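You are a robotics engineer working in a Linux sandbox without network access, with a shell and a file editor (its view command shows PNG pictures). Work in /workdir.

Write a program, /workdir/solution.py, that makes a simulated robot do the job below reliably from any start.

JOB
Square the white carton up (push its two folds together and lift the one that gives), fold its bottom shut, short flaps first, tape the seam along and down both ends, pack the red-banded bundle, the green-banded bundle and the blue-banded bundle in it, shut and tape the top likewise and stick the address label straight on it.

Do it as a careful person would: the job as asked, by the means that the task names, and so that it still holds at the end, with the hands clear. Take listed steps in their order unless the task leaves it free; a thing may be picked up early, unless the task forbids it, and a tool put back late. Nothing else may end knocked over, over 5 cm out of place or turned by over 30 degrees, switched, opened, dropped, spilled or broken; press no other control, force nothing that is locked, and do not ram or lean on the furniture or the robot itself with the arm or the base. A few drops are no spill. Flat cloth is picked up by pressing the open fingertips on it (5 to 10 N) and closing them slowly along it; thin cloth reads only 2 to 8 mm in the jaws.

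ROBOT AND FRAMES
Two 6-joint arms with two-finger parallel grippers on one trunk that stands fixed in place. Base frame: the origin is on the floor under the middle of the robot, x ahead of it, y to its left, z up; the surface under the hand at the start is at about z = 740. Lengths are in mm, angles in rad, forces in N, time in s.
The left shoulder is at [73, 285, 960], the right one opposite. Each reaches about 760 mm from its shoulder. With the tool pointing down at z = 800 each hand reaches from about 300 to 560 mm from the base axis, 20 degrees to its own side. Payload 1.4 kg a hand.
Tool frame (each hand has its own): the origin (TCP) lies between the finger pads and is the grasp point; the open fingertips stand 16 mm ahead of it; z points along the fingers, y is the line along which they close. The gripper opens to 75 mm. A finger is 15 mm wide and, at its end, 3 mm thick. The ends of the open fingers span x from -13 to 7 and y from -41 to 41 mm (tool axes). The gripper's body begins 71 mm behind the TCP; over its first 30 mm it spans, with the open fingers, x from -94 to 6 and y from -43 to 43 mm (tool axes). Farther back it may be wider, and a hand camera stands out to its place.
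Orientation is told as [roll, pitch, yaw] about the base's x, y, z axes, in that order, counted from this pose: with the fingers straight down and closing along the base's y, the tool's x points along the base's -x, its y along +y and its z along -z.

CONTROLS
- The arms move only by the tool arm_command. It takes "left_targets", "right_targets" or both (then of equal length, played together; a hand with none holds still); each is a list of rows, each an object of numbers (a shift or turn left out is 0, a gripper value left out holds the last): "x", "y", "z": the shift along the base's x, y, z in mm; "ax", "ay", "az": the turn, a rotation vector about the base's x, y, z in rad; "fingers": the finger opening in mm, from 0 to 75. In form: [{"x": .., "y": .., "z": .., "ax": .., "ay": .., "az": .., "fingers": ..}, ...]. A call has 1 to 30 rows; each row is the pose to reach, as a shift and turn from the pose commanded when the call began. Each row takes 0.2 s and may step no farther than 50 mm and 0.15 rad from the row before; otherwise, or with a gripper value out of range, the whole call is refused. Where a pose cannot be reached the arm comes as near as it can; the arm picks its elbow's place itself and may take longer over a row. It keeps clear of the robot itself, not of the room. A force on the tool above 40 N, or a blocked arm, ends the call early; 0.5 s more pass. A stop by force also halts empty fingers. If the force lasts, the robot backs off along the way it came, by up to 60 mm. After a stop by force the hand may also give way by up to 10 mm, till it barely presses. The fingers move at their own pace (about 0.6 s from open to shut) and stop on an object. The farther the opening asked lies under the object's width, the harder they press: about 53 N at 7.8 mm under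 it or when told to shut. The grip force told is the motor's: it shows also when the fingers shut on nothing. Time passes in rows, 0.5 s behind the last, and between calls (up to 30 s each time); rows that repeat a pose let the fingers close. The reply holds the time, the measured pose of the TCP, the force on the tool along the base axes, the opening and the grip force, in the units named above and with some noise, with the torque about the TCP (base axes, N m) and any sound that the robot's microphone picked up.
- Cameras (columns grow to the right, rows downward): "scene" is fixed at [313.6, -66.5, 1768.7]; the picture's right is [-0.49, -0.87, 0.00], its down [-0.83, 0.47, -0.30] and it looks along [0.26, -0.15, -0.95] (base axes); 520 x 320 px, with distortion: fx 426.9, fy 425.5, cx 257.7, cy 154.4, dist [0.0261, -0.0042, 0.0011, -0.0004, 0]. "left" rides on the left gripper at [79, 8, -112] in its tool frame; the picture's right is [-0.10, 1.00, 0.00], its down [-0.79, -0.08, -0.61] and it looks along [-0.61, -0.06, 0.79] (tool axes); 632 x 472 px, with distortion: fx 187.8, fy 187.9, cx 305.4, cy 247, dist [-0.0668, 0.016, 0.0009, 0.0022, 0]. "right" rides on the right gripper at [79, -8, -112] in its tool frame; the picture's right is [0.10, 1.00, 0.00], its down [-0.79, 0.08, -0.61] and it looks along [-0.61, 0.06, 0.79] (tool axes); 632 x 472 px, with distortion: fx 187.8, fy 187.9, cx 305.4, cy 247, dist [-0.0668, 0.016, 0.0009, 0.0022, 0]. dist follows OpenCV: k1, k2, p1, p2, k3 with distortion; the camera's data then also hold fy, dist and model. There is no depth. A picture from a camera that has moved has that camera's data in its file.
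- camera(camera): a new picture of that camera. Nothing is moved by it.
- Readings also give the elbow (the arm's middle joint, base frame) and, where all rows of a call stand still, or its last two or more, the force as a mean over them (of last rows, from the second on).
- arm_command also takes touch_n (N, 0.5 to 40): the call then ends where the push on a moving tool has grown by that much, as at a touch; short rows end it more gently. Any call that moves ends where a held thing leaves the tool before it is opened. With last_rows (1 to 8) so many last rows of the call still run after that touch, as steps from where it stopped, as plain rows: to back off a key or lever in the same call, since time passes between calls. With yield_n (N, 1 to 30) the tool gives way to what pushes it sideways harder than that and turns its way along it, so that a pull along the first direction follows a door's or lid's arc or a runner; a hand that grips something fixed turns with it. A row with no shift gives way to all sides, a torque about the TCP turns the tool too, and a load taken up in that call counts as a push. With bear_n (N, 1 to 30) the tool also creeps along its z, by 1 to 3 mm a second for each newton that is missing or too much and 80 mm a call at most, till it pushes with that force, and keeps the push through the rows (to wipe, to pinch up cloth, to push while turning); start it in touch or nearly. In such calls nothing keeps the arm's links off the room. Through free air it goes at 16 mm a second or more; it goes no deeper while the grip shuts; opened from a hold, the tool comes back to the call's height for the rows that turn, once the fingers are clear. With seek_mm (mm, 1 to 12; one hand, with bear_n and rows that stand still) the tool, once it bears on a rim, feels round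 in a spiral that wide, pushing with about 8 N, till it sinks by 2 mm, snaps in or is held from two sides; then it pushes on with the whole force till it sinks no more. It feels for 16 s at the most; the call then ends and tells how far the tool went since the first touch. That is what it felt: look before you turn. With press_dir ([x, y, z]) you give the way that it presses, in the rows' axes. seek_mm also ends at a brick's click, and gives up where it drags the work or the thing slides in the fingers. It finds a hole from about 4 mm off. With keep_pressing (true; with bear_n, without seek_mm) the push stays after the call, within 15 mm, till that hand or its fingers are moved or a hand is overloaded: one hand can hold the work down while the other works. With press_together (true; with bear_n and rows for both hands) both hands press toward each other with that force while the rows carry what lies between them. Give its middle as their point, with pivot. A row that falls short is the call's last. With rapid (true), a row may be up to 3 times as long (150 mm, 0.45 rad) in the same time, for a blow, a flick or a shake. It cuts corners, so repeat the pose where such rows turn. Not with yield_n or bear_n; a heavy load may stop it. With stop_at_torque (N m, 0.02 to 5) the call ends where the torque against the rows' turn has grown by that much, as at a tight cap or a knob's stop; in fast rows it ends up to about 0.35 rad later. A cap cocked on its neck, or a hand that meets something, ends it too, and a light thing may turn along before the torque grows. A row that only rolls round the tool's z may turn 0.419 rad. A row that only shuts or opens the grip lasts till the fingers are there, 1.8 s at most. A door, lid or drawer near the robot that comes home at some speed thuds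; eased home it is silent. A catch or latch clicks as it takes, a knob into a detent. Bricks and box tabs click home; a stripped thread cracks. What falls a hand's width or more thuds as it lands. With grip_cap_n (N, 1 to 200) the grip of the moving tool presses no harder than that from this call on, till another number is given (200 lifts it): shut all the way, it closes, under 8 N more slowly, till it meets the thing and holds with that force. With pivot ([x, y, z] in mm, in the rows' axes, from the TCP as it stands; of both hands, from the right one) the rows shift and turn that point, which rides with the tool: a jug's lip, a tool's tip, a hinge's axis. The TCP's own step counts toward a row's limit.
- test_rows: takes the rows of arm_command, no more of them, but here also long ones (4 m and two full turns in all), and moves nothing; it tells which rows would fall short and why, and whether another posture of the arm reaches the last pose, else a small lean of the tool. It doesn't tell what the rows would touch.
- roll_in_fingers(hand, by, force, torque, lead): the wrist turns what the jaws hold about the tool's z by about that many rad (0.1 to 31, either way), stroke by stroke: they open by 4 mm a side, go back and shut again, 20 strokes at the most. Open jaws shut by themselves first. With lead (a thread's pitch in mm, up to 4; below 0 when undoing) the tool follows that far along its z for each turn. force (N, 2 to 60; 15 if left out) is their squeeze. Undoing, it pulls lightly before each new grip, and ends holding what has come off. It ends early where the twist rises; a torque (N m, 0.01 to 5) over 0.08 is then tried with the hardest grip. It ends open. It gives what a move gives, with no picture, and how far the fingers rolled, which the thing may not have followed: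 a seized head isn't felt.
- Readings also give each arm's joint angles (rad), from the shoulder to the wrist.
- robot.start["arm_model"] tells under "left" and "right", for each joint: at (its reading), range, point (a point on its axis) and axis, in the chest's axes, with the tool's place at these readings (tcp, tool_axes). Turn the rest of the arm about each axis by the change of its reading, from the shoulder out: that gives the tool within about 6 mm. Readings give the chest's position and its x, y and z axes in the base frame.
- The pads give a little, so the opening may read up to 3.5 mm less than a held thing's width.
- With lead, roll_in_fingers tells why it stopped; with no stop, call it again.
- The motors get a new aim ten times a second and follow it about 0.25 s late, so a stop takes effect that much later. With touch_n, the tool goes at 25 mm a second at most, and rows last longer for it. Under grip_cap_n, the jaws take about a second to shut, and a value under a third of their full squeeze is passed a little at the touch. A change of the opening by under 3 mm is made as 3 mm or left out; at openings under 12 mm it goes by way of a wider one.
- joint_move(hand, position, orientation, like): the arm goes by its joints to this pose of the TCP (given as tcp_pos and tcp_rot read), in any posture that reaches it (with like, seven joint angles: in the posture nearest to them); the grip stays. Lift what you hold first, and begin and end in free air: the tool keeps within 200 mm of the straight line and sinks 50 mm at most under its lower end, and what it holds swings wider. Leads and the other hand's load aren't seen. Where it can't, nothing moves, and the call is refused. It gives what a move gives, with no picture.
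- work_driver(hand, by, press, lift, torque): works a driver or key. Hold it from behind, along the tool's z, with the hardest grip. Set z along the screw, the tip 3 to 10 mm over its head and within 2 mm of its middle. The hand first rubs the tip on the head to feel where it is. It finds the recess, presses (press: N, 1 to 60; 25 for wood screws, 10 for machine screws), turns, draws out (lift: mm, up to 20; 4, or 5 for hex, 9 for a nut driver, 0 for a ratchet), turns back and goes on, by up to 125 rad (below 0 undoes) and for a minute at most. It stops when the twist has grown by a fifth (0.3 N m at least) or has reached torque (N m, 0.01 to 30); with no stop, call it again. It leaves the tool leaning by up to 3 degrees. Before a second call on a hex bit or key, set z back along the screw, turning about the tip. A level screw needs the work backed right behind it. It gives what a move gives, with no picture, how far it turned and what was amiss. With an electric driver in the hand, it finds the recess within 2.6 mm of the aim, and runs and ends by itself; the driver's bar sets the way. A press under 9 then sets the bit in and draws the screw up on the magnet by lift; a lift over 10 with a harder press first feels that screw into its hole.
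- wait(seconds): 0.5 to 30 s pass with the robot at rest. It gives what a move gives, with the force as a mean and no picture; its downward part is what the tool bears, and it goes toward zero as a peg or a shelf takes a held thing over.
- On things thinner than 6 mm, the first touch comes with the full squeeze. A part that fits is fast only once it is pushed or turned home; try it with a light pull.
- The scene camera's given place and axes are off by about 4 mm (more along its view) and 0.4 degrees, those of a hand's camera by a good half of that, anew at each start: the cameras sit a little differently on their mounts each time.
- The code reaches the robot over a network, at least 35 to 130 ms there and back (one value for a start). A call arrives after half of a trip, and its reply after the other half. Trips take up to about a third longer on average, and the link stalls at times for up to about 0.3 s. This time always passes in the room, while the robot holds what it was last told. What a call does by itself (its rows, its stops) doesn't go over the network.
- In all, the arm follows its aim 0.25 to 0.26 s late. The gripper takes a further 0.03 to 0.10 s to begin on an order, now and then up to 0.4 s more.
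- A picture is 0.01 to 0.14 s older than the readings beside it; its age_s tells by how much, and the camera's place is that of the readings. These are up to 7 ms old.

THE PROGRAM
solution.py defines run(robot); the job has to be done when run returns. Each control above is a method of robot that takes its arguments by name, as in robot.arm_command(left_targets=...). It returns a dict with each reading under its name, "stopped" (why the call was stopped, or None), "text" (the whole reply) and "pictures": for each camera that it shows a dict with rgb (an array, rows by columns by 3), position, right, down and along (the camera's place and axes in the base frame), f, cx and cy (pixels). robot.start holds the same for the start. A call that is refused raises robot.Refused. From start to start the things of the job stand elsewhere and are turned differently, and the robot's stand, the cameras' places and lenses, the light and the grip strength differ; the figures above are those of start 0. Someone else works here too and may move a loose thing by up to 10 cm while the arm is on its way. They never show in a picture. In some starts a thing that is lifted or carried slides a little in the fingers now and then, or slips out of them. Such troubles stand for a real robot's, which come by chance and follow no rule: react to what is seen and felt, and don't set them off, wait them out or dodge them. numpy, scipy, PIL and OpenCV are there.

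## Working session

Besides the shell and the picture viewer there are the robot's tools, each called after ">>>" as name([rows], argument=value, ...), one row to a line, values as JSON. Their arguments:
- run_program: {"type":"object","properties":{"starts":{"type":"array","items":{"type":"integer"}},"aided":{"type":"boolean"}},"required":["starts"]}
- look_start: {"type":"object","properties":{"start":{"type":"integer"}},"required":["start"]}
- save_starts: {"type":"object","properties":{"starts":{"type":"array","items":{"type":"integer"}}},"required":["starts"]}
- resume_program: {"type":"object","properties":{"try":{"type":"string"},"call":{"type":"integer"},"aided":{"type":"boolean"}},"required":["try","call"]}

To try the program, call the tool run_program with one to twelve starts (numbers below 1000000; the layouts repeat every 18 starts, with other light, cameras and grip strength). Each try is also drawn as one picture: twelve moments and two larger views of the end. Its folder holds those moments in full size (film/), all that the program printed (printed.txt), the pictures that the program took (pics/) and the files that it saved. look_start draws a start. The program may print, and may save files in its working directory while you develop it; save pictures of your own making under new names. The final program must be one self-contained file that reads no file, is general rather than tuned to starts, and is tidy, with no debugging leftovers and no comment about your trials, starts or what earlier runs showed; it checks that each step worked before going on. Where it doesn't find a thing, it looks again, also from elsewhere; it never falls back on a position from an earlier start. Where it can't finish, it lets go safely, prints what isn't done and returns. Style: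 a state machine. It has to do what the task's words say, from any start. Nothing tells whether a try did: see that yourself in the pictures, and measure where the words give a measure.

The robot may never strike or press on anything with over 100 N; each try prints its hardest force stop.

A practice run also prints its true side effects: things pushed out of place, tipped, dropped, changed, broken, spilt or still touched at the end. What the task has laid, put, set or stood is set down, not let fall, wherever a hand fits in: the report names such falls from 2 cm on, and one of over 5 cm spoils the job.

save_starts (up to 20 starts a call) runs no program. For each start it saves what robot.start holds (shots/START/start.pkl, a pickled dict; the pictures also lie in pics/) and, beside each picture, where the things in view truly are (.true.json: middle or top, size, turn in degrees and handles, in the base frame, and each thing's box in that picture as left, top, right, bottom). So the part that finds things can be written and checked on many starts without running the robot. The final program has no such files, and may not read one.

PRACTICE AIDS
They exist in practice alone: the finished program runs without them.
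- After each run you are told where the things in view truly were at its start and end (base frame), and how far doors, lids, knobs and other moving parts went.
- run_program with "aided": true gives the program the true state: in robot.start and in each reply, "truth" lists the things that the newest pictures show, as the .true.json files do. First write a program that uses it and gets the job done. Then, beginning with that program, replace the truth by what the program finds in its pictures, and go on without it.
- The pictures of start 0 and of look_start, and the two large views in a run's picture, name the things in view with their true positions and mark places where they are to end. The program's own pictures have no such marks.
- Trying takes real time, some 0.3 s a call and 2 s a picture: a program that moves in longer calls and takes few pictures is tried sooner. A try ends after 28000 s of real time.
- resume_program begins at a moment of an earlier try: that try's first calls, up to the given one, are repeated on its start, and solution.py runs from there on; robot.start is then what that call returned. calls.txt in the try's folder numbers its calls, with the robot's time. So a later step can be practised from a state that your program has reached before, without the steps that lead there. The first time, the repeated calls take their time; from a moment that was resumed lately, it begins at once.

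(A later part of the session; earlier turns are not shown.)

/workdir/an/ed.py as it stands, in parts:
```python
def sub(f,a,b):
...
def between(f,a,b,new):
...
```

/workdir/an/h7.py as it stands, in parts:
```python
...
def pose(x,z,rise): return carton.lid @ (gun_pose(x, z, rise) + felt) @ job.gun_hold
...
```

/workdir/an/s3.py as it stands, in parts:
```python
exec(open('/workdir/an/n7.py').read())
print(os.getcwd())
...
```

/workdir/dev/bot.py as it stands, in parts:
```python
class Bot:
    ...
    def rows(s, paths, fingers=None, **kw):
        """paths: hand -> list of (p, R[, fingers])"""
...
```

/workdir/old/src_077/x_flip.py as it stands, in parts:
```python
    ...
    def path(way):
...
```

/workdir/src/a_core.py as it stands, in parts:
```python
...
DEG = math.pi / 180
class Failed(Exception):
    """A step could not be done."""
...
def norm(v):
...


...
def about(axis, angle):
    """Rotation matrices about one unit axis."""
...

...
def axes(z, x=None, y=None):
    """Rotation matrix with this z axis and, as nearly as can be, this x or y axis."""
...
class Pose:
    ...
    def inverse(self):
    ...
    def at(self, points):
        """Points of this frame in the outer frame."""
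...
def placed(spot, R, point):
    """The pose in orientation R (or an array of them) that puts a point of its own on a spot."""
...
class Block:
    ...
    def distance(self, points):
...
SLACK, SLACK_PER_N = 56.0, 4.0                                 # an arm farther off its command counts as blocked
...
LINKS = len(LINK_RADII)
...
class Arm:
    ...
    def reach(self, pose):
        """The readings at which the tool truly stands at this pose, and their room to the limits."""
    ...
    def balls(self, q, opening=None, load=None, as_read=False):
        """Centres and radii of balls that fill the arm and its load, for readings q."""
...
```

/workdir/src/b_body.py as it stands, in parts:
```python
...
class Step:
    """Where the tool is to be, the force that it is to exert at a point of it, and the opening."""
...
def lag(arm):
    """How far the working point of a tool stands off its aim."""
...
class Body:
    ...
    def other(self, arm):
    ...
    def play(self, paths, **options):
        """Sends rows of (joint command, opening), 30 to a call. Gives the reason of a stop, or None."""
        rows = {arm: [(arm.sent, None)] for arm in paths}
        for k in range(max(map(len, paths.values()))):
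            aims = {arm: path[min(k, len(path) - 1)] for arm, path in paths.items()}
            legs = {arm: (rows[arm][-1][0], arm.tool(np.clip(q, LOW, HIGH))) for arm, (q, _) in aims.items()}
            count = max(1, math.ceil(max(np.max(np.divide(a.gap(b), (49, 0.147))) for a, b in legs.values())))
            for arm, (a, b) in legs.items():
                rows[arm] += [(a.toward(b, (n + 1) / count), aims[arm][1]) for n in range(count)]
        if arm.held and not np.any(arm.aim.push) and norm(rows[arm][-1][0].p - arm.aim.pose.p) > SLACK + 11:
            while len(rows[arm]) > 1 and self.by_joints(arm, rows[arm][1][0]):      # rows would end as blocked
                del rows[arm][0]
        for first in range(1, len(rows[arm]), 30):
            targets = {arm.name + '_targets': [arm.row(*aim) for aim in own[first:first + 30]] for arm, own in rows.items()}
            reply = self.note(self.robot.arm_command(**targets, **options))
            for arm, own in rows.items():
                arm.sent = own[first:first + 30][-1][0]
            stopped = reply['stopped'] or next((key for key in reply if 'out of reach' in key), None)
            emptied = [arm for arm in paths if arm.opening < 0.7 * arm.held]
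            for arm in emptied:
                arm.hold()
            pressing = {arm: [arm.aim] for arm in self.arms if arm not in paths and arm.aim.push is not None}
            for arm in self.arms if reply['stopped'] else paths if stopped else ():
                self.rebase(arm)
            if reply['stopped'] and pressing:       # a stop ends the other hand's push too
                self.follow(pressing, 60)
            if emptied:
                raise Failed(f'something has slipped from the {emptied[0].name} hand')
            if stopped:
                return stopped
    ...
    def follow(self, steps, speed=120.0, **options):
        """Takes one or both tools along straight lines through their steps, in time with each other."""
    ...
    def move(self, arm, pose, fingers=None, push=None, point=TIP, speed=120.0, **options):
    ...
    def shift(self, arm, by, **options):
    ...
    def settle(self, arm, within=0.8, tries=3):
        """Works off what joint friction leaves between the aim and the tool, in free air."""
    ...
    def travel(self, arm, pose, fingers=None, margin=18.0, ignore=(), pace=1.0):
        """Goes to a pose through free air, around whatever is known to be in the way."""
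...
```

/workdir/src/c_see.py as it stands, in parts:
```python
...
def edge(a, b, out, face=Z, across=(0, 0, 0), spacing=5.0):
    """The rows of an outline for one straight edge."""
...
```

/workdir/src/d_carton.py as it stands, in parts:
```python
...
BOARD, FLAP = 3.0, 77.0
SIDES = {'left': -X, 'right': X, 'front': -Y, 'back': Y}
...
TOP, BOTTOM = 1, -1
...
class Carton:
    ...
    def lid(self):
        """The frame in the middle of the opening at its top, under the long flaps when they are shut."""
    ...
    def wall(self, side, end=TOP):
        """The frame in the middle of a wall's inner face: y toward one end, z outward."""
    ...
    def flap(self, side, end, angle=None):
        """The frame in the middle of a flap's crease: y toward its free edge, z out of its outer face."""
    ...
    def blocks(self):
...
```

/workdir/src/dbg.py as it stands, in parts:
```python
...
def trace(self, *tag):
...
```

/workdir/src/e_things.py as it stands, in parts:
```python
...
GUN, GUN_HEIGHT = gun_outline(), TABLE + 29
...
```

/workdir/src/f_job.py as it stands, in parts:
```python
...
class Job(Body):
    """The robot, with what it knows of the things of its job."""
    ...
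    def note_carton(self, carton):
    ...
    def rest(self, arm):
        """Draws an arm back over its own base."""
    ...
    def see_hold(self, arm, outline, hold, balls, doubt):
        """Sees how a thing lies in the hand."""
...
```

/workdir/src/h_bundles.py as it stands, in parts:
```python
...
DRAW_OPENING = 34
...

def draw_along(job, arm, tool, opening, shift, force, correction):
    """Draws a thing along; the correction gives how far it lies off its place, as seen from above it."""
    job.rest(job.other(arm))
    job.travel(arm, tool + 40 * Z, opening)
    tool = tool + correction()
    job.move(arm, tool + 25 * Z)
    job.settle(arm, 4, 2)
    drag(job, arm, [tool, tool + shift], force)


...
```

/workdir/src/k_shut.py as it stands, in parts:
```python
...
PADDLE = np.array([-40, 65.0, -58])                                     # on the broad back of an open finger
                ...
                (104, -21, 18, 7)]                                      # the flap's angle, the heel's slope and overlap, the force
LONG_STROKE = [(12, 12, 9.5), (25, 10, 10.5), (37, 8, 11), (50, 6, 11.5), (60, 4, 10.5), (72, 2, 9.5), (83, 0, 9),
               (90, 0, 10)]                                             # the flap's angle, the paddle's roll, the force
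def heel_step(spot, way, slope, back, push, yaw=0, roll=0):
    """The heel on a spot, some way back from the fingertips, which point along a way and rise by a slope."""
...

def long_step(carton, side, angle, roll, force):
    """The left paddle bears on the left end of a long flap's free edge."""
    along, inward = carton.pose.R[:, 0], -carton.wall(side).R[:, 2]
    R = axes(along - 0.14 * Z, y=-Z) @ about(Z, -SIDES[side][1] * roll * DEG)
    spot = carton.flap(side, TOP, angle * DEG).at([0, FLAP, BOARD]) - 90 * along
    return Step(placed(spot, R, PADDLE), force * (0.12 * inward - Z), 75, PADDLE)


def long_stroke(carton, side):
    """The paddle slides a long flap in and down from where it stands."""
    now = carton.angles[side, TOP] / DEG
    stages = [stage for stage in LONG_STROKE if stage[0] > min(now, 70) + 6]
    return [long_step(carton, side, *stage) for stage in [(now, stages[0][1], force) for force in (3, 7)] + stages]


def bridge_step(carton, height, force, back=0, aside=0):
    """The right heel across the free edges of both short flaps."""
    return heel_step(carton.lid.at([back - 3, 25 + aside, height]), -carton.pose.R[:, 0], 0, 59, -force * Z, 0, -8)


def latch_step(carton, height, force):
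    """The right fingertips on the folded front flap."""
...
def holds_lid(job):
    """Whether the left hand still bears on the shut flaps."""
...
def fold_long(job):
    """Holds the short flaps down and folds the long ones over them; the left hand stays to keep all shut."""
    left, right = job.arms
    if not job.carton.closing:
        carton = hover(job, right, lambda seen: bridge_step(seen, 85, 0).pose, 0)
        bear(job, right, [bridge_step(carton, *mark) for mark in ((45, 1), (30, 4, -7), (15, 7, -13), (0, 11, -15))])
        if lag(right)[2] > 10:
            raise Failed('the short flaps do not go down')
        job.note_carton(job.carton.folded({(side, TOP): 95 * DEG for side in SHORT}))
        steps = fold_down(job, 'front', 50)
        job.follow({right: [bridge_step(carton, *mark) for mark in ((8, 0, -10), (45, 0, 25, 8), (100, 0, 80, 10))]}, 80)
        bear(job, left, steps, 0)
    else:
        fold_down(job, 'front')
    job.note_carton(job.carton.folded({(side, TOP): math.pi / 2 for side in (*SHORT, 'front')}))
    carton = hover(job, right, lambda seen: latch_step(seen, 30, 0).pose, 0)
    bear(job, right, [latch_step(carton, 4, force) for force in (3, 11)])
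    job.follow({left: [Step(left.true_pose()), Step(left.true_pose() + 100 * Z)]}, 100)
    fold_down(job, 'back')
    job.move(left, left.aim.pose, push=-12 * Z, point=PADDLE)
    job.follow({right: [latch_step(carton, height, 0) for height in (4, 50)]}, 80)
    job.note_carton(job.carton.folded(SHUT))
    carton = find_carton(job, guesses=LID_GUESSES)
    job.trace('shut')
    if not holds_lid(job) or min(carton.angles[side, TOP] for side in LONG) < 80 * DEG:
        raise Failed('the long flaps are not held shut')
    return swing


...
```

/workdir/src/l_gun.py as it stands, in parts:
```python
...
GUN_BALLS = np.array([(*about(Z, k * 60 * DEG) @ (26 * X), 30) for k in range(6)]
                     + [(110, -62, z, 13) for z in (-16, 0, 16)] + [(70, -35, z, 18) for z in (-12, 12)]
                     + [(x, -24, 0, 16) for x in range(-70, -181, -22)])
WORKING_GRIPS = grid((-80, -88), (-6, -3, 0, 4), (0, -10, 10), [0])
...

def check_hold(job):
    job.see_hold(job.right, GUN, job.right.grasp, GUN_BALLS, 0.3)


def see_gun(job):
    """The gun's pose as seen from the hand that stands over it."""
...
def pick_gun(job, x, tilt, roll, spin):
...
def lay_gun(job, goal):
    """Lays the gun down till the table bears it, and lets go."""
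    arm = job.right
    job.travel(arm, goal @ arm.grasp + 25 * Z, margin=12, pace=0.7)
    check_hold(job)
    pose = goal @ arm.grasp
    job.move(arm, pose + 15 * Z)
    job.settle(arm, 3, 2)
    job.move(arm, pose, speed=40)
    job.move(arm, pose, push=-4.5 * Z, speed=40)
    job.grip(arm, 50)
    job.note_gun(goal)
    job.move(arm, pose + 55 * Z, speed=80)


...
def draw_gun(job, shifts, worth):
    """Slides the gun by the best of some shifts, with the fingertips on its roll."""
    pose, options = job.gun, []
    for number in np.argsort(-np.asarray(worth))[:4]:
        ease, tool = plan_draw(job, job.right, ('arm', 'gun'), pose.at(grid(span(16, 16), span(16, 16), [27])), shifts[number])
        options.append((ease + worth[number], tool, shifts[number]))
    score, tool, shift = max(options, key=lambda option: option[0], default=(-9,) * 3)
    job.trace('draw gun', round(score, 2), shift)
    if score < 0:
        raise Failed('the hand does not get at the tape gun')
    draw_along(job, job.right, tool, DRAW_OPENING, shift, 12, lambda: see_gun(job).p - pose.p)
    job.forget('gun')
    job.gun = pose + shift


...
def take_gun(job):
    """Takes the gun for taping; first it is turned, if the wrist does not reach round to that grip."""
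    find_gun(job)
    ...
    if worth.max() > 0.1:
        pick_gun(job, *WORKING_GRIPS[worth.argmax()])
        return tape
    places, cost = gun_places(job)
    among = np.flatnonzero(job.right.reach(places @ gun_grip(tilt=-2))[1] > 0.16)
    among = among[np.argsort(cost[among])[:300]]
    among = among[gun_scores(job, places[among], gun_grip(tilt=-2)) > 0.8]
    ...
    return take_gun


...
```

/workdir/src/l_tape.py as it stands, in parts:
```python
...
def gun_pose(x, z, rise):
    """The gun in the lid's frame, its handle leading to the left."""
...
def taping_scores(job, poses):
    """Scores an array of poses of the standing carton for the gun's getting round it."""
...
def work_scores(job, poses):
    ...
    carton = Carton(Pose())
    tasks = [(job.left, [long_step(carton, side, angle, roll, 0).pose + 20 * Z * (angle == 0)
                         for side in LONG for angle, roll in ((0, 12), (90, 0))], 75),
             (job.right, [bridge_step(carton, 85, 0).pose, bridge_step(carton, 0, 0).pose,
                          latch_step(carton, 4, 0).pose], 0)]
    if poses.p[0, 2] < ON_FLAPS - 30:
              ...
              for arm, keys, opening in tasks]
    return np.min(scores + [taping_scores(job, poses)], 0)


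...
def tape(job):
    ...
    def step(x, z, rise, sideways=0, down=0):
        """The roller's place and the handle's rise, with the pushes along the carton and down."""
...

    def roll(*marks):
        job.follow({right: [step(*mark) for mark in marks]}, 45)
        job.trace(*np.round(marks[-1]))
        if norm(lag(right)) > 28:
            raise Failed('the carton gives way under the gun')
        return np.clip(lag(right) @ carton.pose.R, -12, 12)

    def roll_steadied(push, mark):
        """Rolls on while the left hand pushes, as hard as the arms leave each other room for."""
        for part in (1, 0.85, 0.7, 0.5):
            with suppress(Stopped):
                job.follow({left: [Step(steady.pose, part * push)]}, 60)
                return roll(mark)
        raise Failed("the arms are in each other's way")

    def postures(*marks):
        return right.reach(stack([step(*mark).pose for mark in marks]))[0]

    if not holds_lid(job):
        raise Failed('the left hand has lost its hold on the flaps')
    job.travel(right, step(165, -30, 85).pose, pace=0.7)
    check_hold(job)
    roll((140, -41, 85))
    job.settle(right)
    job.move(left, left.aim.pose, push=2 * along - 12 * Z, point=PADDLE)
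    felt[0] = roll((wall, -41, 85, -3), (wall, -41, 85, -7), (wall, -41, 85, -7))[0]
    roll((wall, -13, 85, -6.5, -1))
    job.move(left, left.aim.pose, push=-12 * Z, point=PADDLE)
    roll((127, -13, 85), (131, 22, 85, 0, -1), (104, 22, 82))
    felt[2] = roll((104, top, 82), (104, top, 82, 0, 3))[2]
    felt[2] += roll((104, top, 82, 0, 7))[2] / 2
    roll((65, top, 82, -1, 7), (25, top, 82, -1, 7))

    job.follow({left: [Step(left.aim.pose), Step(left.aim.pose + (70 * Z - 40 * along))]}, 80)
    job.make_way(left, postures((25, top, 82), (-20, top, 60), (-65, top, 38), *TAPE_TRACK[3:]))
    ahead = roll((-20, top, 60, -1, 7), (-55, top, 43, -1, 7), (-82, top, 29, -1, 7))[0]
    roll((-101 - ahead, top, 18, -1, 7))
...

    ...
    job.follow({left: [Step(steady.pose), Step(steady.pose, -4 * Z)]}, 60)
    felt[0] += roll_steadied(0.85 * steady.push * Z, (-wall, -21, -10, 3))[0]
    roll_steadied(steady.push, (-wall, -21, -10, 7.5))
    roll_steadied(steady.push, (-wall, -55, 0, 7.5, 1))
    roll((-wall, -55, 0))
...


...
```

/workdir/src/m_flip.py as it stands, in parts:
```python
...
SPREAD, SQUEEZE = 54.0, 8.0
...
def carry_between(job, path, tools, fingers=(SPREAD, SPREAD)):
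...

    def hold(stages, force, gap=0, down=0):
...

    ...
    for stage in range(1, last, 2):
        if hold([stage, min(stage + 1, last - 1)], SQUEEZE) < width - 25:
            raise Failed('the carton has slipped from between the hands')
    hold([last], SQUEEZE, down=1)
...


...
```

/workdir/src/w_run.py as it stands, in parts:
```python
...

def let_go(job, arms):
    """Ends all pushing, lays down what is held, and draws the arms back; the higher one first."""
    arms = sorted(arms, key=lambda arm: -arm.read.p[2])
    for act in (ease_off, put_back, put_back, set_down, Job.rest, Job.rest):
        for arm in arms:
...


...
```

View /workdir/v/a.png

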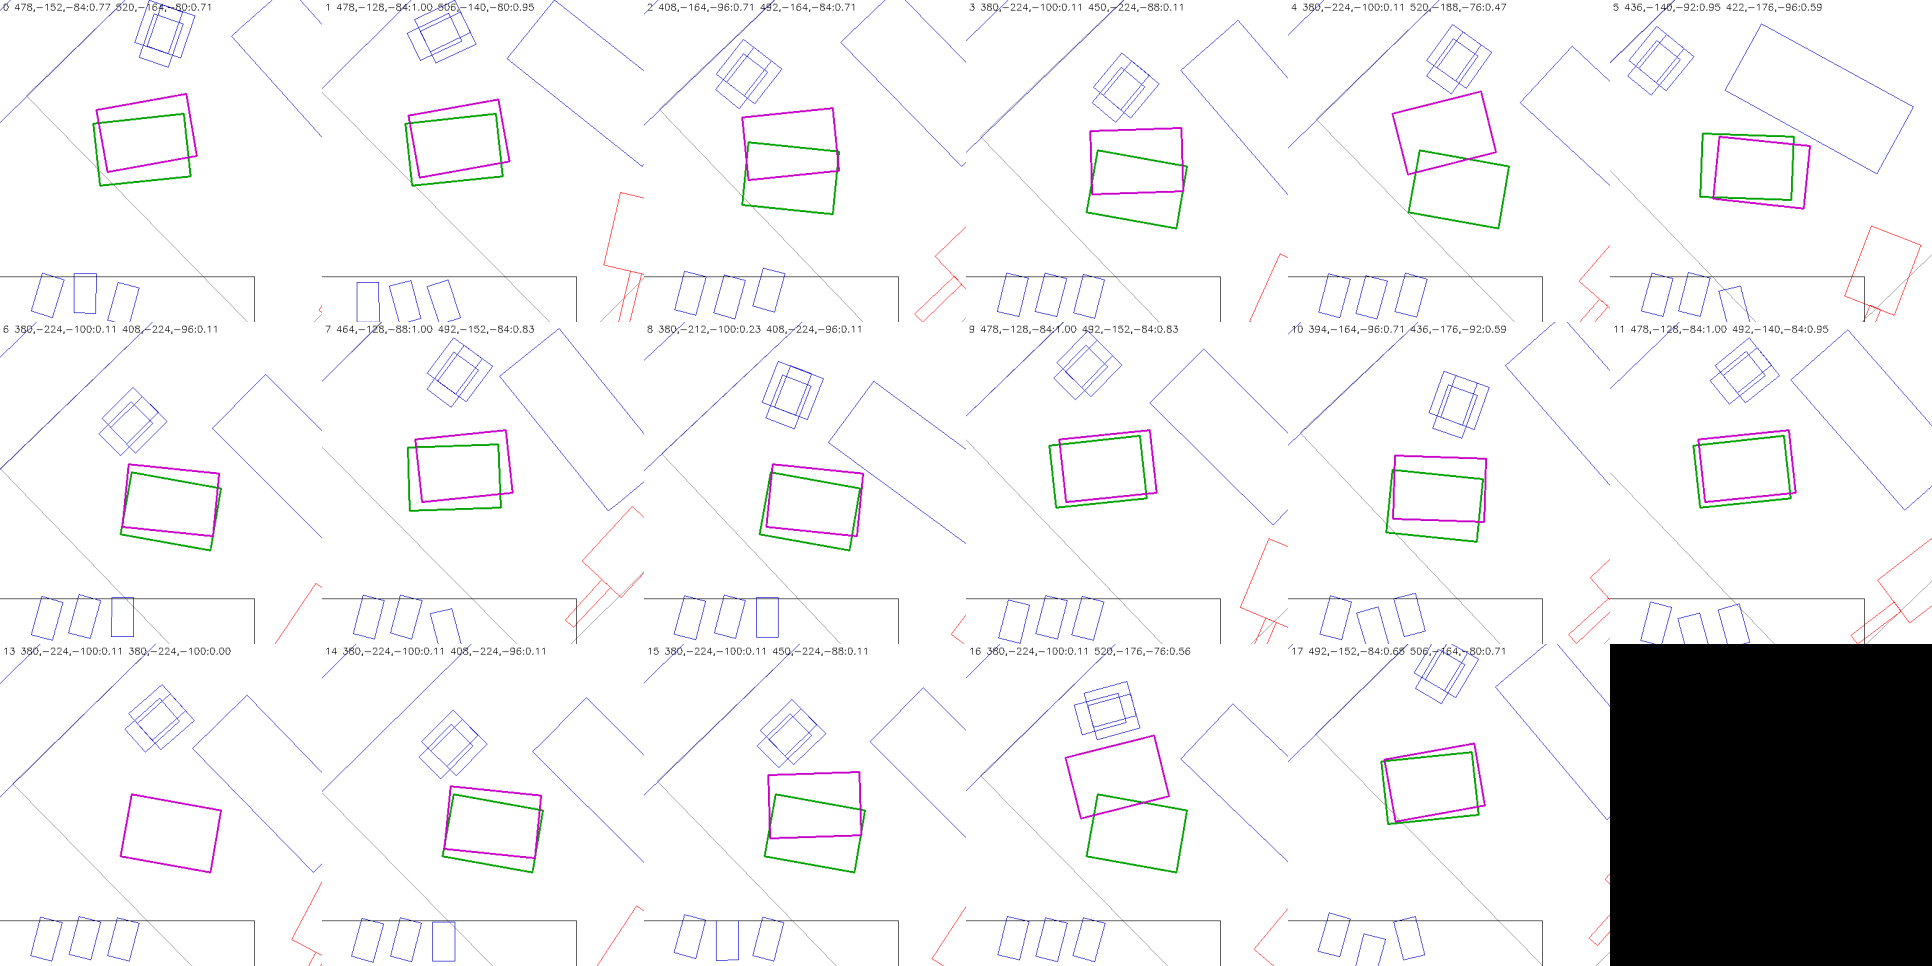

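```bash
cd /workdir && cat an/ed.py && cat > an/p1.py <<'EOF'
import sys; sys.path.insert(0,'/workdir/an')
from ed import *
# body
sub('b_body.py',"if arm.held and not np.any(arm.aim.push) and norm(rows[arm][-1][0].p - arm.aim.pose.p) > SLACK + 11:",
    "if arm.held and not (options or np.any(arm.aim.push)) and norm(rows[arm][-1][0].p - arm.aim.pose.p) > SLACK + 11:")
sub('b_body.py',"pressing = {arm: [arm.aim] for arm in self.arms if arm not in paths and arm.aim.push is not None}",
    "pressing = {arm: [arm.aim] for arm in self.arms if not (arm in paths or arm.held or arm.aim.push is None)}")
# drawing
between('h_bundles.py','def draw_along(','    job.move(arm, tool + 25 * Z)','''def draw_along(job, arm, tool, opening, shift, force, correction=int):
    """Draws a thing along; the correction gives how far it lies off its place, as seen from above it."""
    if not holds_lid(job):
        job.rest(job.other(arm))
    job.travel(arm, tool + 40 * Z, opening)
    tool = tool + correction()
''')
sub('h_bundles.py','correction=int','correction=lambda: 0')
sub('l_gun.py',"draw_along(job, job.right, tool, DRAW_OPENING, shift, 12, lambda: see_gun(job).p - pose.p)","draw_along(job, job.right, tool, DRAW_OPENING, shift, 12)")
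# long flaps
between('k_shut.py','def long_step(','def long_stroke(','''def long_step(carton, side, angle, roll, force):
    """The left paddle bears on the left end of a long flap's free edge."""
    along, inward = carton.pose.R[:, 0], -carton.wall(side).R[:, 2]
    shy = np.interp(angle, (50, 83), (1, 0)) * (side == 'front')    # keeps the upper finger off the right hand's camera
    R = axes(along - (0.14 - 0.12 * shy) * Z, y=-Z) @ about(Z, -SIDES[side][1] * roll * DEG)
    spot = carton.flap(side, TOP, angle * DEG).at([0, FLAP, BOARD]) - (90 + 6 * shy) * along
    return Step(placed(spot, R, PADDLE), force * (0.12 * inward - Z), 75, PADDLE)


''')
sub('k_shut.py',"(25, 10, 10.5), (37, 8, 11), (50, 6, 11.5), (60, 4, 10.5)","(25, 10, 10.5), (37, 8, 11.5), (50, 6, 12), (60, 4, 11)")
sub('k_shut.py','''def bridge_step(carton, height, force, back=0, aside=0):
    """The right heel across the free edges of both short flaps."""
    return heel_step(carton.lid.at([back - 3, 25 + aside, height]), -carton.pose.R[:, 0], 0, 59, -force * Z, 0, -8)''',
'''def bridge_step(carton, height, force, back=0, aside=0):
    """The right heel across the free edges of both short flaps."""
    return heel_step(carton.lid.at([back - 3, 25 + aside, height]), -carton.pose.R[:, 0], 0, 59, -force * Z, 0, -8)''')
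sub('k_shut.py',"(15, 7, -13), (0, 11, -15))])","(15, 7, -11), (0, 11, -10))])")
sub('k_shut.py',"((8, 0, -10), (45, 0, 25, 8), (100, 0, 80, 10))","((8, 0, 0, 4), (40, 0, 35, 8), (100, 0, 85, 10))")
# work place
sub('l_tape.py','''    tasks = [(job.left, [long_step(carton, side, angle, roll, 0).pose + 20 * Z * (angle == 0)
                         for side in LONG for angle, roll in ((0, 12), (90, 0))], 75),
             (job.right, [bridge_step(carton, 85, 0).pose, bridge_step(carton, 0, 0).pose,
                          latch_step(carton, 4, 0).pose], 0)]''','''    bridge = bridge_step(carton, 0, 0, -10).pose
    tasks = [(job.left, [long_step(carton, side, angle, roll, 0).pose + 20 * Z * (angle == 0)
                         for side in LONG for angle, roll in ((0, 12), (90, 0))], 75),
             (job.right, [bridge_step(carton, 85, 0).pose, bridge, latch_step(carton, 4, 0).pose], 0)]''')
sub('l_tape.py','''    return np.min(scores + [taping_scores(job, poses)], 0)''','''    centres, radii = job.right.balls(job.right.reach(poses @ bridge)[0])
    wrist = carton.blocks()[f'carton back flap {TOP}'].distance(poses.inverse().at(centres[:, :LINKS])) - radii[:LINKS]
    return np.min(scores + [taping_scores(job, poses), (wrist.min(-1) + 6) / 14], 0)''')
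# taping
between('l_tape.py','    def roll(*marks):','    def postures(','''    def roll(*marks):
        """Gives how far the roller ends off its aim."""
        job.follow({right: [step(*mark) for mark in marks]}, 45)
        job.trace(*np.round(marks[-1]))
        return lag(right) @ carton.pose.R

    def feel(*marks):
        off = roll(*marks)
        if norm(off) > 28:
            raise Failed('the carton gives way under the gun')
        return np.clip(off, -12, 12)

    def roll_steadied(push, mark):
        """Rolls on while the left hand pushes, as hard as the arms leave each other room for."""
        for part in (1, 0.85, 0.7, 0.5):
            with suppress(Stopped):
                if not np.array_equal(left.aim.push, part * push):
                    job.follow({left: [Step(steady.pose, part * push)]}, 60)
                return roll(mark)
        return np.zeros(3)

''')
between('l_tape.py',"    job.travel(right, step(165, -30, 85).pose, pace=0.7)","    job.follow({left: [Step(left.aim.pose), Step(left.aim.pose + (70",'''    roll((140, -41, 85))
    job.settle(right)
    job.move(left, left.aim.pose, push=2 * along - 12 * Z, point=PADDLE)
    felt[0] = feel((wall, -41, 85, -3), (wall, -41, 85, -7), (wall, -41, 85, -7))[0]
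    roll((wall, -13, 85, -6.5, -1))
    job.move(left, left.aim.pose, push=-12 * Z, point=PADDLE)
    roll((127, -13, 85), (131, 22, 85, 0, -1), (104, 22, 82))
    felt[2] = feel((104, top, 82), (104, top, 82, 0, 3))[2]
    felt[2] += feel((104, top, 82, 0, 7))[2] / 2
    roll((65, top, 82, -1, 7), (25, top, 82, -1, 7))

''')
sub('l_tape.py',"ahead = roll((-20, top, 60, -1, 7), (-55, top, 43, -1, 7), (-82, top, 29, -1, 7))[0]","ahead = np.clip(roll((-20, top, 60, -1, 7), (-55, top, 43, -1, 7), (-82, top, 29, -1, 7))[0], -12, 12)")
sub('l_tape.py',"    felt[0] += roll_steadied(0.85 * steady.push * Z, (-wall, -21, -10, 3))[0]\n    roll_steadied(steady.push, (-wall, -21, -10, 7.5))\n",
  "    felt[0] += np.clip(roll_steadied(0.85 * steady.push * Z, (-wall, -21, -10, 3))[0], -12, 12)\n    felt[0] += np.clip(roll_steadied(steady.push, (-wall, -21, -10, 7.5))[0] - 8, 0, 25)\n")
# the gun's hold
sub('l_gun.py','''def check_hold(job):
    job.see_hold(job.right, GUN, job.right.grasp, GUN_BALLS, 0.3)''','''def check_hold(job):
    """Sees how the gun lies in the hand, and tells whether it is held well enough to be worked."""
    seen = job.see_hold(job.right, GUN, job.right.grasp, GUN_BALLS, 0.3, (36, 30))
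    return seen and seen.p[2] < 8 and -115 < seen.p[0] < -66''')
sub('l_gun.py','''        pick_gun(job, *WORKING_GRIPS[worth.argmax()])
        return tape''','''        pick_gun(job, *WORKING_GRIPS[worth.argmax()])
        job.travel(job.right, job.carton.lid @ gun_pose(165, -30, 85) @ job.right.grasp, pace=0.7)
        if not check_hold(job):
            raise Failed('the tape gun has slid in the fingers')
        return tape''')
sub('l_gun.py',"job.travel(arm, goal @ arm.grasp + 25 * Z, margin=12, pace=0.7)","job.travel(arm, goal @ arm.grasp + 42 * Z, margin=12, pace=0.7)")
# rolling over
sub('m_flip.py','''        if hold([stage, min(stage + 1, last - 1)], SQUEEZE) < width - 25:
            raise''','''        job.note_carton(job.carton.at(path[stage]))
        if hold([stage, min(stage + 1, last - 1)], SQUEEZE) < width - 25:
            hold([min(stage + 1, last - 1)], 0, 22)
            raise''')
sub('w_run.py','''def let_go(job, arms):''','''def back_out(job, arm):
    """Rests an arm; if no way is found, it is drawn back along its fingers and up."""
    try:
        job.rest(arm)
    except Failed:
        job.shift(arm, -30 * arm.aim.pose.R[:, 2], touch_n=20)
        job.shift(arm, 90 * Z, touch_n=20)


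def let_go(job, arms):''')
sub('w_run.py',"set_down, Job.rest, Job.rest)","set_down, back_out, Job.rest)")
EOF
python3 an/p1.py; grep -n "see_hold\|locate_held" src/*.py; cat src/o_label.py | sed -n 1,229p
```

```text
def sub(f,a,b):
    f='/workdir/src/'+f; s=open(f).read(); assert s.count(a)==1,(f,a,s.count(a)); open(f,'w').write(s.replace(a,b))
def between(f,a,b,new):
    f='/workdir/src/'+f; s=open(f).read(); i=s.index(a); j=s.index(b,i) if b else len(s); open(f,'w').write(s[:i]+new+s[j:])
src/c_see.py:239:def locate_held(shot, outline, hold, doubt, arm=None):
src/dbg.py:139:    def locate_held(shot, outline, hold, doubt, arm=None): return hold + 0
src/f_job.py:69:    def see_hold(self, arm, outline, hold, balls, doubt):
src/f_job.py:72:        seen = locate_held(self.shot(arm), outline, hold, doubt)
src/l_gun.py:62:    seen = job.see_hold(job.right, GUN, job.right.grasp, GUN_BALLS, 0.3, (36, 30))
src/n_pack.py:31:    slide = job.see_hold(arm, BANDS[colour], grips[0], BUNDLE_BALLS, 0.3).p - grips[0].p
src/o_label.py:156:        carton, seen = sight_carton(job, shot, 30, rise=4), locate_held(shot, DROOPING, hold, 4, arm)


# ---------------------------------------------------------------- the label

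def curl(angle, line=-19):
    """Tips the label's far end down about one of the lines where it bends most."""
    return Pose(line * Y, about(X, -np.asarray(angle) * DEG)) @ Pose(-line * Y)


def label_holds():
    """Tool poses, in the label's frame, that pinch its free end from ahead or from a side."""
    headings, spins = grid(span(90, 15) * DEG, (0, math.pi)).T
    aside = np.sin(headings)[:, None]
    return placed(23 * aside * X - (43 + 3 * np.abs(aside)) * Y, about(Z, headings) @ axes(Y, y=Z) @ about(Z, spins),
                  TIP - 3 * X)


LABEL_HOLDS = label_holds()
LABEL_PLACES = stack([Pose([0, y, BOARD], about(Z, yaw * DEG)) for y, yaw in grid((-31, 31), (-90, 90))])    # on the lid
LABEL_BALLS = np.insert(grid(span(32, 32), span(51, 34), (0, -22)), 3, 9, 1)
THIRDS = np.digitize(LABEL.points[:, 1], (-19, 19))
DROOPING = LABEL[THIRDS == 0] + LABEL[THIRDS == 1].at(curl(14)) + LABEL[THIRDS == 2].at(curl(14) @ curl(4, 19))


def taking_path(hold, angle):
    """The tool, in the label's frame: looking at it, before it, round its free end, and having drawn it off."""
    grip, ahead = curl(angle) @ hold + -24 * math.sin(angle * DEG) * Z, hold.R[..., 2]
    return stack([grip + (55 * Z - 45 * ahead), grip + -35 * ahead, grip, grip + [0, -45, 75], grip + [0, -55, 110]])


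def laying_path(hold, angle):
    """The tool, in the frame of the label's place: sinking so that its far edge stays put, and drawn back."""
    down = curl(angle) @ hold
    return stack([down + [0, y, z] for y, z in ((18, 64), (18, 43), (8, 30), (2, 15), (0, 4))]
                 + [down + (8 * Z - 45 * hold.R[..., 2])])


def plan_taking(job, arm, poses):
    """For each of some poses of the carton and each hold: the best score of taking the label, and its angle."""
    angles = np.array([15, 5, 25])
    paths = job.label @ stack([taking_path(LABEL_HOLDS, angle) for angle in angles])
    score = job.rate(arm, paths, opening=30, touching=True, ignore=('arm', 'carton', 'label sheet'))
    centres, radii = arm.balls(arm.reach(paths)[0], 30)
    room = np.array([(Block(pose, 2 * (HALF + BOARD)).distance(centres) - radii).min(-1) for pose in poses])
    score = np.minimum(np.minimum(score, room / 25).min(2), 0.8) - np.abs(angles - 14)[:, None] / 300
    return score.max(1), angles[score.argmax(1)]


def plan_laying(job, arm, poses, holds):
    """For each of some poses of the carton and each hold: the best score of laying the label, its place and angle."""
    own, ways = job.carton.at(Pose()), grid(range(len(LABEL_PLACES.p)), (25, 19, 32))
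    paths = stack([own.lid @ LABEL_PLACES[int(k)] @ laying_path(holds, angle)[[0, -2, -1]] for k, angle in ways])
    tools = poses[:, None, None, None] @ paths
    score = job.rate(arm, tools, opening=12, load=NO_LOAD, ignore=('arm', 'carton'))
    helper = job.other(arm).base    # the other hand is to press just ahead of these fingers
    barred = np.maximum(norm(tools.at(70 * Z) - helper) - 620, 0) / 400
    barred += 0.5 * np.maximum((tools.R[..., 2] * unit(tools.p - helper)).sum(-1) - 0.3, 0)
    score = (np.minimum(np.minimum(score, hand_room(own, paths, 12) / 6), 0.8) - barred).min(2)
    score -= np.abs(ways[:, 1:] - 25) / 300
    return score.max(1), ways[score.argmax(1)]


def plan_label(job, poses):
    """For each of some poses of the carton: the best score of labelling it, the arm, its hold and angle."""
    plans = []
    for arm in job.arms:
        taking, angles = plan_taking(job, arm, poses)
        scores = np.minimum(taking, plan_laying(job, arm, poses, LABEL_HOLDS)[0]) - np.abs(LABEL_HOLDS.p[:, 0]) / 400
        plans.append([(score.max(), arm, LABEL_HOLDS[score.argmax()], angle[score.argmax()])
                      for score, angle in zip(scores, angles)])
    return [max(pair, key=lambda plan: plan[0]) for pair in zip(*plans)]


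def find_label(job):
    """Looks for the label where it was last, and then all over the table."""
    shot = job.look_from(job.right, job.label.at(LABEL.points[::3]), (200, 330), 0.65)
    pose = locate_label([shot], job.label, 125) or locate_label(overview(job), job.label, (300, 360))
    if not pose:
        raise Failed('the label is not on its feeder')
    job.note_label(pose)


def choose_slide(job):
    """The carton's path and the tools' poses for sliding it to where it is best labelled; None if it may stay."""
    now = plan_label(job, stack([job.carton.pose]))[0][0]
    if now > 0.5:
        return None
    changes = grid(np.arange(-200, 1, 40), np.arange(-200, 51, 50), (-50, -25, 0, 25))
    slides = [(change, *plan_slide(job, slid(job.carton.pose, change))) for change in changes]
    slides = [slide for slide in slides if slide[1] > 0.15] or slides[:1]
    goals = stack([path[-1] for _, _, path, _ in slides])
    later = np.min([[plan[0] for plan in plan_label(job, slid(goals, (off, 0, 0)))] for off in (0, 15)], 0)
    scores = [min(score, ease + 0.35) - norm(change * [1, 1, 3]) / 1500 for score, (change, ease, *_) in zip(later, slides)]
    best = int(np.argmax(scores))
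    job.trace('slide', round(now, 2), len(slides), slides[best][:2], later[best])
    return slides[best][2:] if scores[best] > now + 0.1 and slides[best][1] > 0.15 else None


def reach_label(job):
    """Slides the carton aside, if it is in the way of fetching the label or the hand would not get round to it."""
    job.rest(job.left)
    find_label(job)
    find_carton(job)
    slide = choose_slide(job)
    if not slide:
        return take_label
    carry_between(job, *slide)
    return reach_label


def take_label(job):
    """Pinches the label's free end and draws it off the feeder."""
    score, arm, hold, angle = plan_label(job, stack([job.carton.pose]))[0]
    job.trace(score, arm.name, hold.p, hold.R[:, 1], angle)
    if score < 0:
        raise Failed('no hand gets the label to the carton')
    path = taking_path(hold, angle)
    job.rest(job.other(arm))
    job.travel(arm, job.label @ path[0], 30, margin=12)
    pose, part = locate([job.shot(arm)], LABEL, job.label, 24, 8, 6, rise=6)
    if part < 0.45:
        raise Failed('the label is not where it was')
    job.move(arm, pose @ path[1], speed=80)
    job.settle(arm, 1)
    job.move(arm, pose @ path[2], speed=40)
    if norm(lag(arm)) > 9 or job.grip(arm, 0) > 1.5:
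        job.grip(arm, 30)
        job.move(arm, pose @ path[1], speed=40)
        raise Failed('the fingers do not get round the label')
    job.follow({arm: [Step(pose @ one) for one in path[3:]]}, 50)
    job.forget('label sheet')
    job.label_hold = arm, hold
    return stick_label


def pressing_poses(job, arm, spots):
    """The score of pressing on some spots with the shut fingertips, and the tool's poses there."""
    turns = TURNS[TURNS[:, 2, 2] < -0.55]
    poses = placed(spots[:, None], turns, TIP)
    score = job.rate(arm, join(poses, poses + 30 * Z), opening=0, touching=True).min(0)
    best = (np.minimum(score, 0.6) - 0.4 * turns[:, 2, 2]).argmax()
    return score[best], poses[:, best]


def aim_label(job, arm, hold):
    """Holds the label over its place, by what the other hand sees. Gives that place and the way down to it."""
    number, angle = plan_laying(job, arm, stack([job.carton.pose]), stack([hold]))[1][0, 0]
    place, eye = LABEL_PLACES[int(number)], job.other(arm)
    arm.hold(hold, LABEL_BALLS)
    job.travel(arm, job.carton.lid @ place @ laying_path(hold, angle)[0], margin=10, pace=0.7)
    arm.hold()
    points, last = (arm.aim.pose @ hold.inverse()).at(DROOPING.points[::3]), None
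    for attempt in range(5):
        job.settle(arm, 1)
        shot = job.shot(eye) if last else job.look_from(eye, points, (150, 240), 0.85, attempt > 0)
        carton, seen = sight_carton(job, shot, 30, rise=4), locate_held(shot, DROOPING, hold, 4, arm)
        job.trace('aim', carton is not None, seen.p - hold.p, turn_of(seen.R @ hold.R.T) / DEG)
        if carton and seen is not hold:
            hold, last = seen, carton.lid @ place @ laying_path(seen, angle)
            shift, turned = arm.true_pose().gap(last[0])
            if shift < 4 and turned < 2.5 * DEG:
                return carton.lid @ place, last
            job.move(arm, last[0], speed=60)
        else:
            last = None
    raise Failed('the label is not to be seen in the hand')


def stick_label(job):
    """Lays the label on the lid; the other hand holds it there while the fingers come away from its glue."""
    arm, hold = job.label_hold
    helper = job.other(arm)
    place, path = aim_label(job, arm, hold)
    with suppress(Failed):
        job.follow({arm: [Step(pose) for pose in path[:-1]]}, 40)
        job.settle(arm, 5, 1)
        score, (press,) = pressing_poses(job, helper, place.at([[0, 26, 0]]))
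        job.trace('laid', score, press.R[:, 2])
        if score > 0:
            job.travel(helper, press + 35 * Z, 0, margin=8)
            job.follow({helper: [Step(press), Step(press, -8 * Z)]}, 50)
    job.grip(arm, 12)
    job.label_hold, job.label_place = None, job.carton.lid.inverse() @ place
    job.move(arm, path[-1], speed=30)
    job.trace('released')
    job.follow({helper: [Step(helper.aim.pose), Step(helper.aim.pose + 50 * Z)]}, 80)
    return press_label


def review_label(job):
    """Finds out whether the label is on the carton already, still on its feeder, or in the hand."""
    if job.label_place:
        return press_label
    shot = job.look_from(job.other(job.label_hold[0]), job.label.at(LABEL.points[::3]), (200, 380), 0.55)
    if not locate_label([shot], job.label, 30):
        return stick_label
    job.label_hold = None
    return reach_label


def see_label(job, arm):
    """The label's pose on the lid."""
    for attempt in range(3):
        place = job.carton.lid @ job.label_place
        shot = job.look_from(arm, place.at(LABEL.points[::3]), (170, 260), 0.85, attempt > 0)
        carton = sight_carton(job, shot, 30, rise=4)
        if carton:
            pose, part = locate([shot], LABEL, carton.lid @ job.label_place, 18, 12, 4)
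            job.trace('label', part, (carton.lid.inverse() @ pose).p, yaw_of(carton.lid.inverse() @ pose) / DEG)
            if part > 0.4:
                return carton.lid.inverse() @ pose
    raise Failed('the label is not to be seen on the carton')


def press_label(job):
    """Presses the label on all over, and sees that it lies straight and wholly on the lid."""
    spots = grid((-25, 0, 25), (40, 0, -40), [0])
    arm = max(job.arms, key=lambda one: one.reach(placed((job.carton.lid @ job.label_place).p, READ_UPRIGHT, TIP))[1])
    job.rest(job.other(arm))
    label = see_label(job, arm)
    poses = pressing_poses(job, arm, (job.carton.lid @ label).at(spots))[1]
    job.travel(arm, poses[0] + 30 * Z, 0, margin=10)
    for pose in poses:
        job.follow({arm: [Step(pose + 25 * Z), Step(pose), *[Step(pose, -10 * Z)] * 3, Step(pose), Step(pose + 25 * Z)]}, 80)
    label = see_label(job, arm)
    job.rest(arm)
    if abs(label.R[0, 0]) > math.sin(6 * DEG) or (np.abs(label.at(LABEL.points)[:, :2]) > HALF[:2] + BOARD + 1).any():
        print('The label is stuck on, but it does not lie straight on the lid.')
    return None
```

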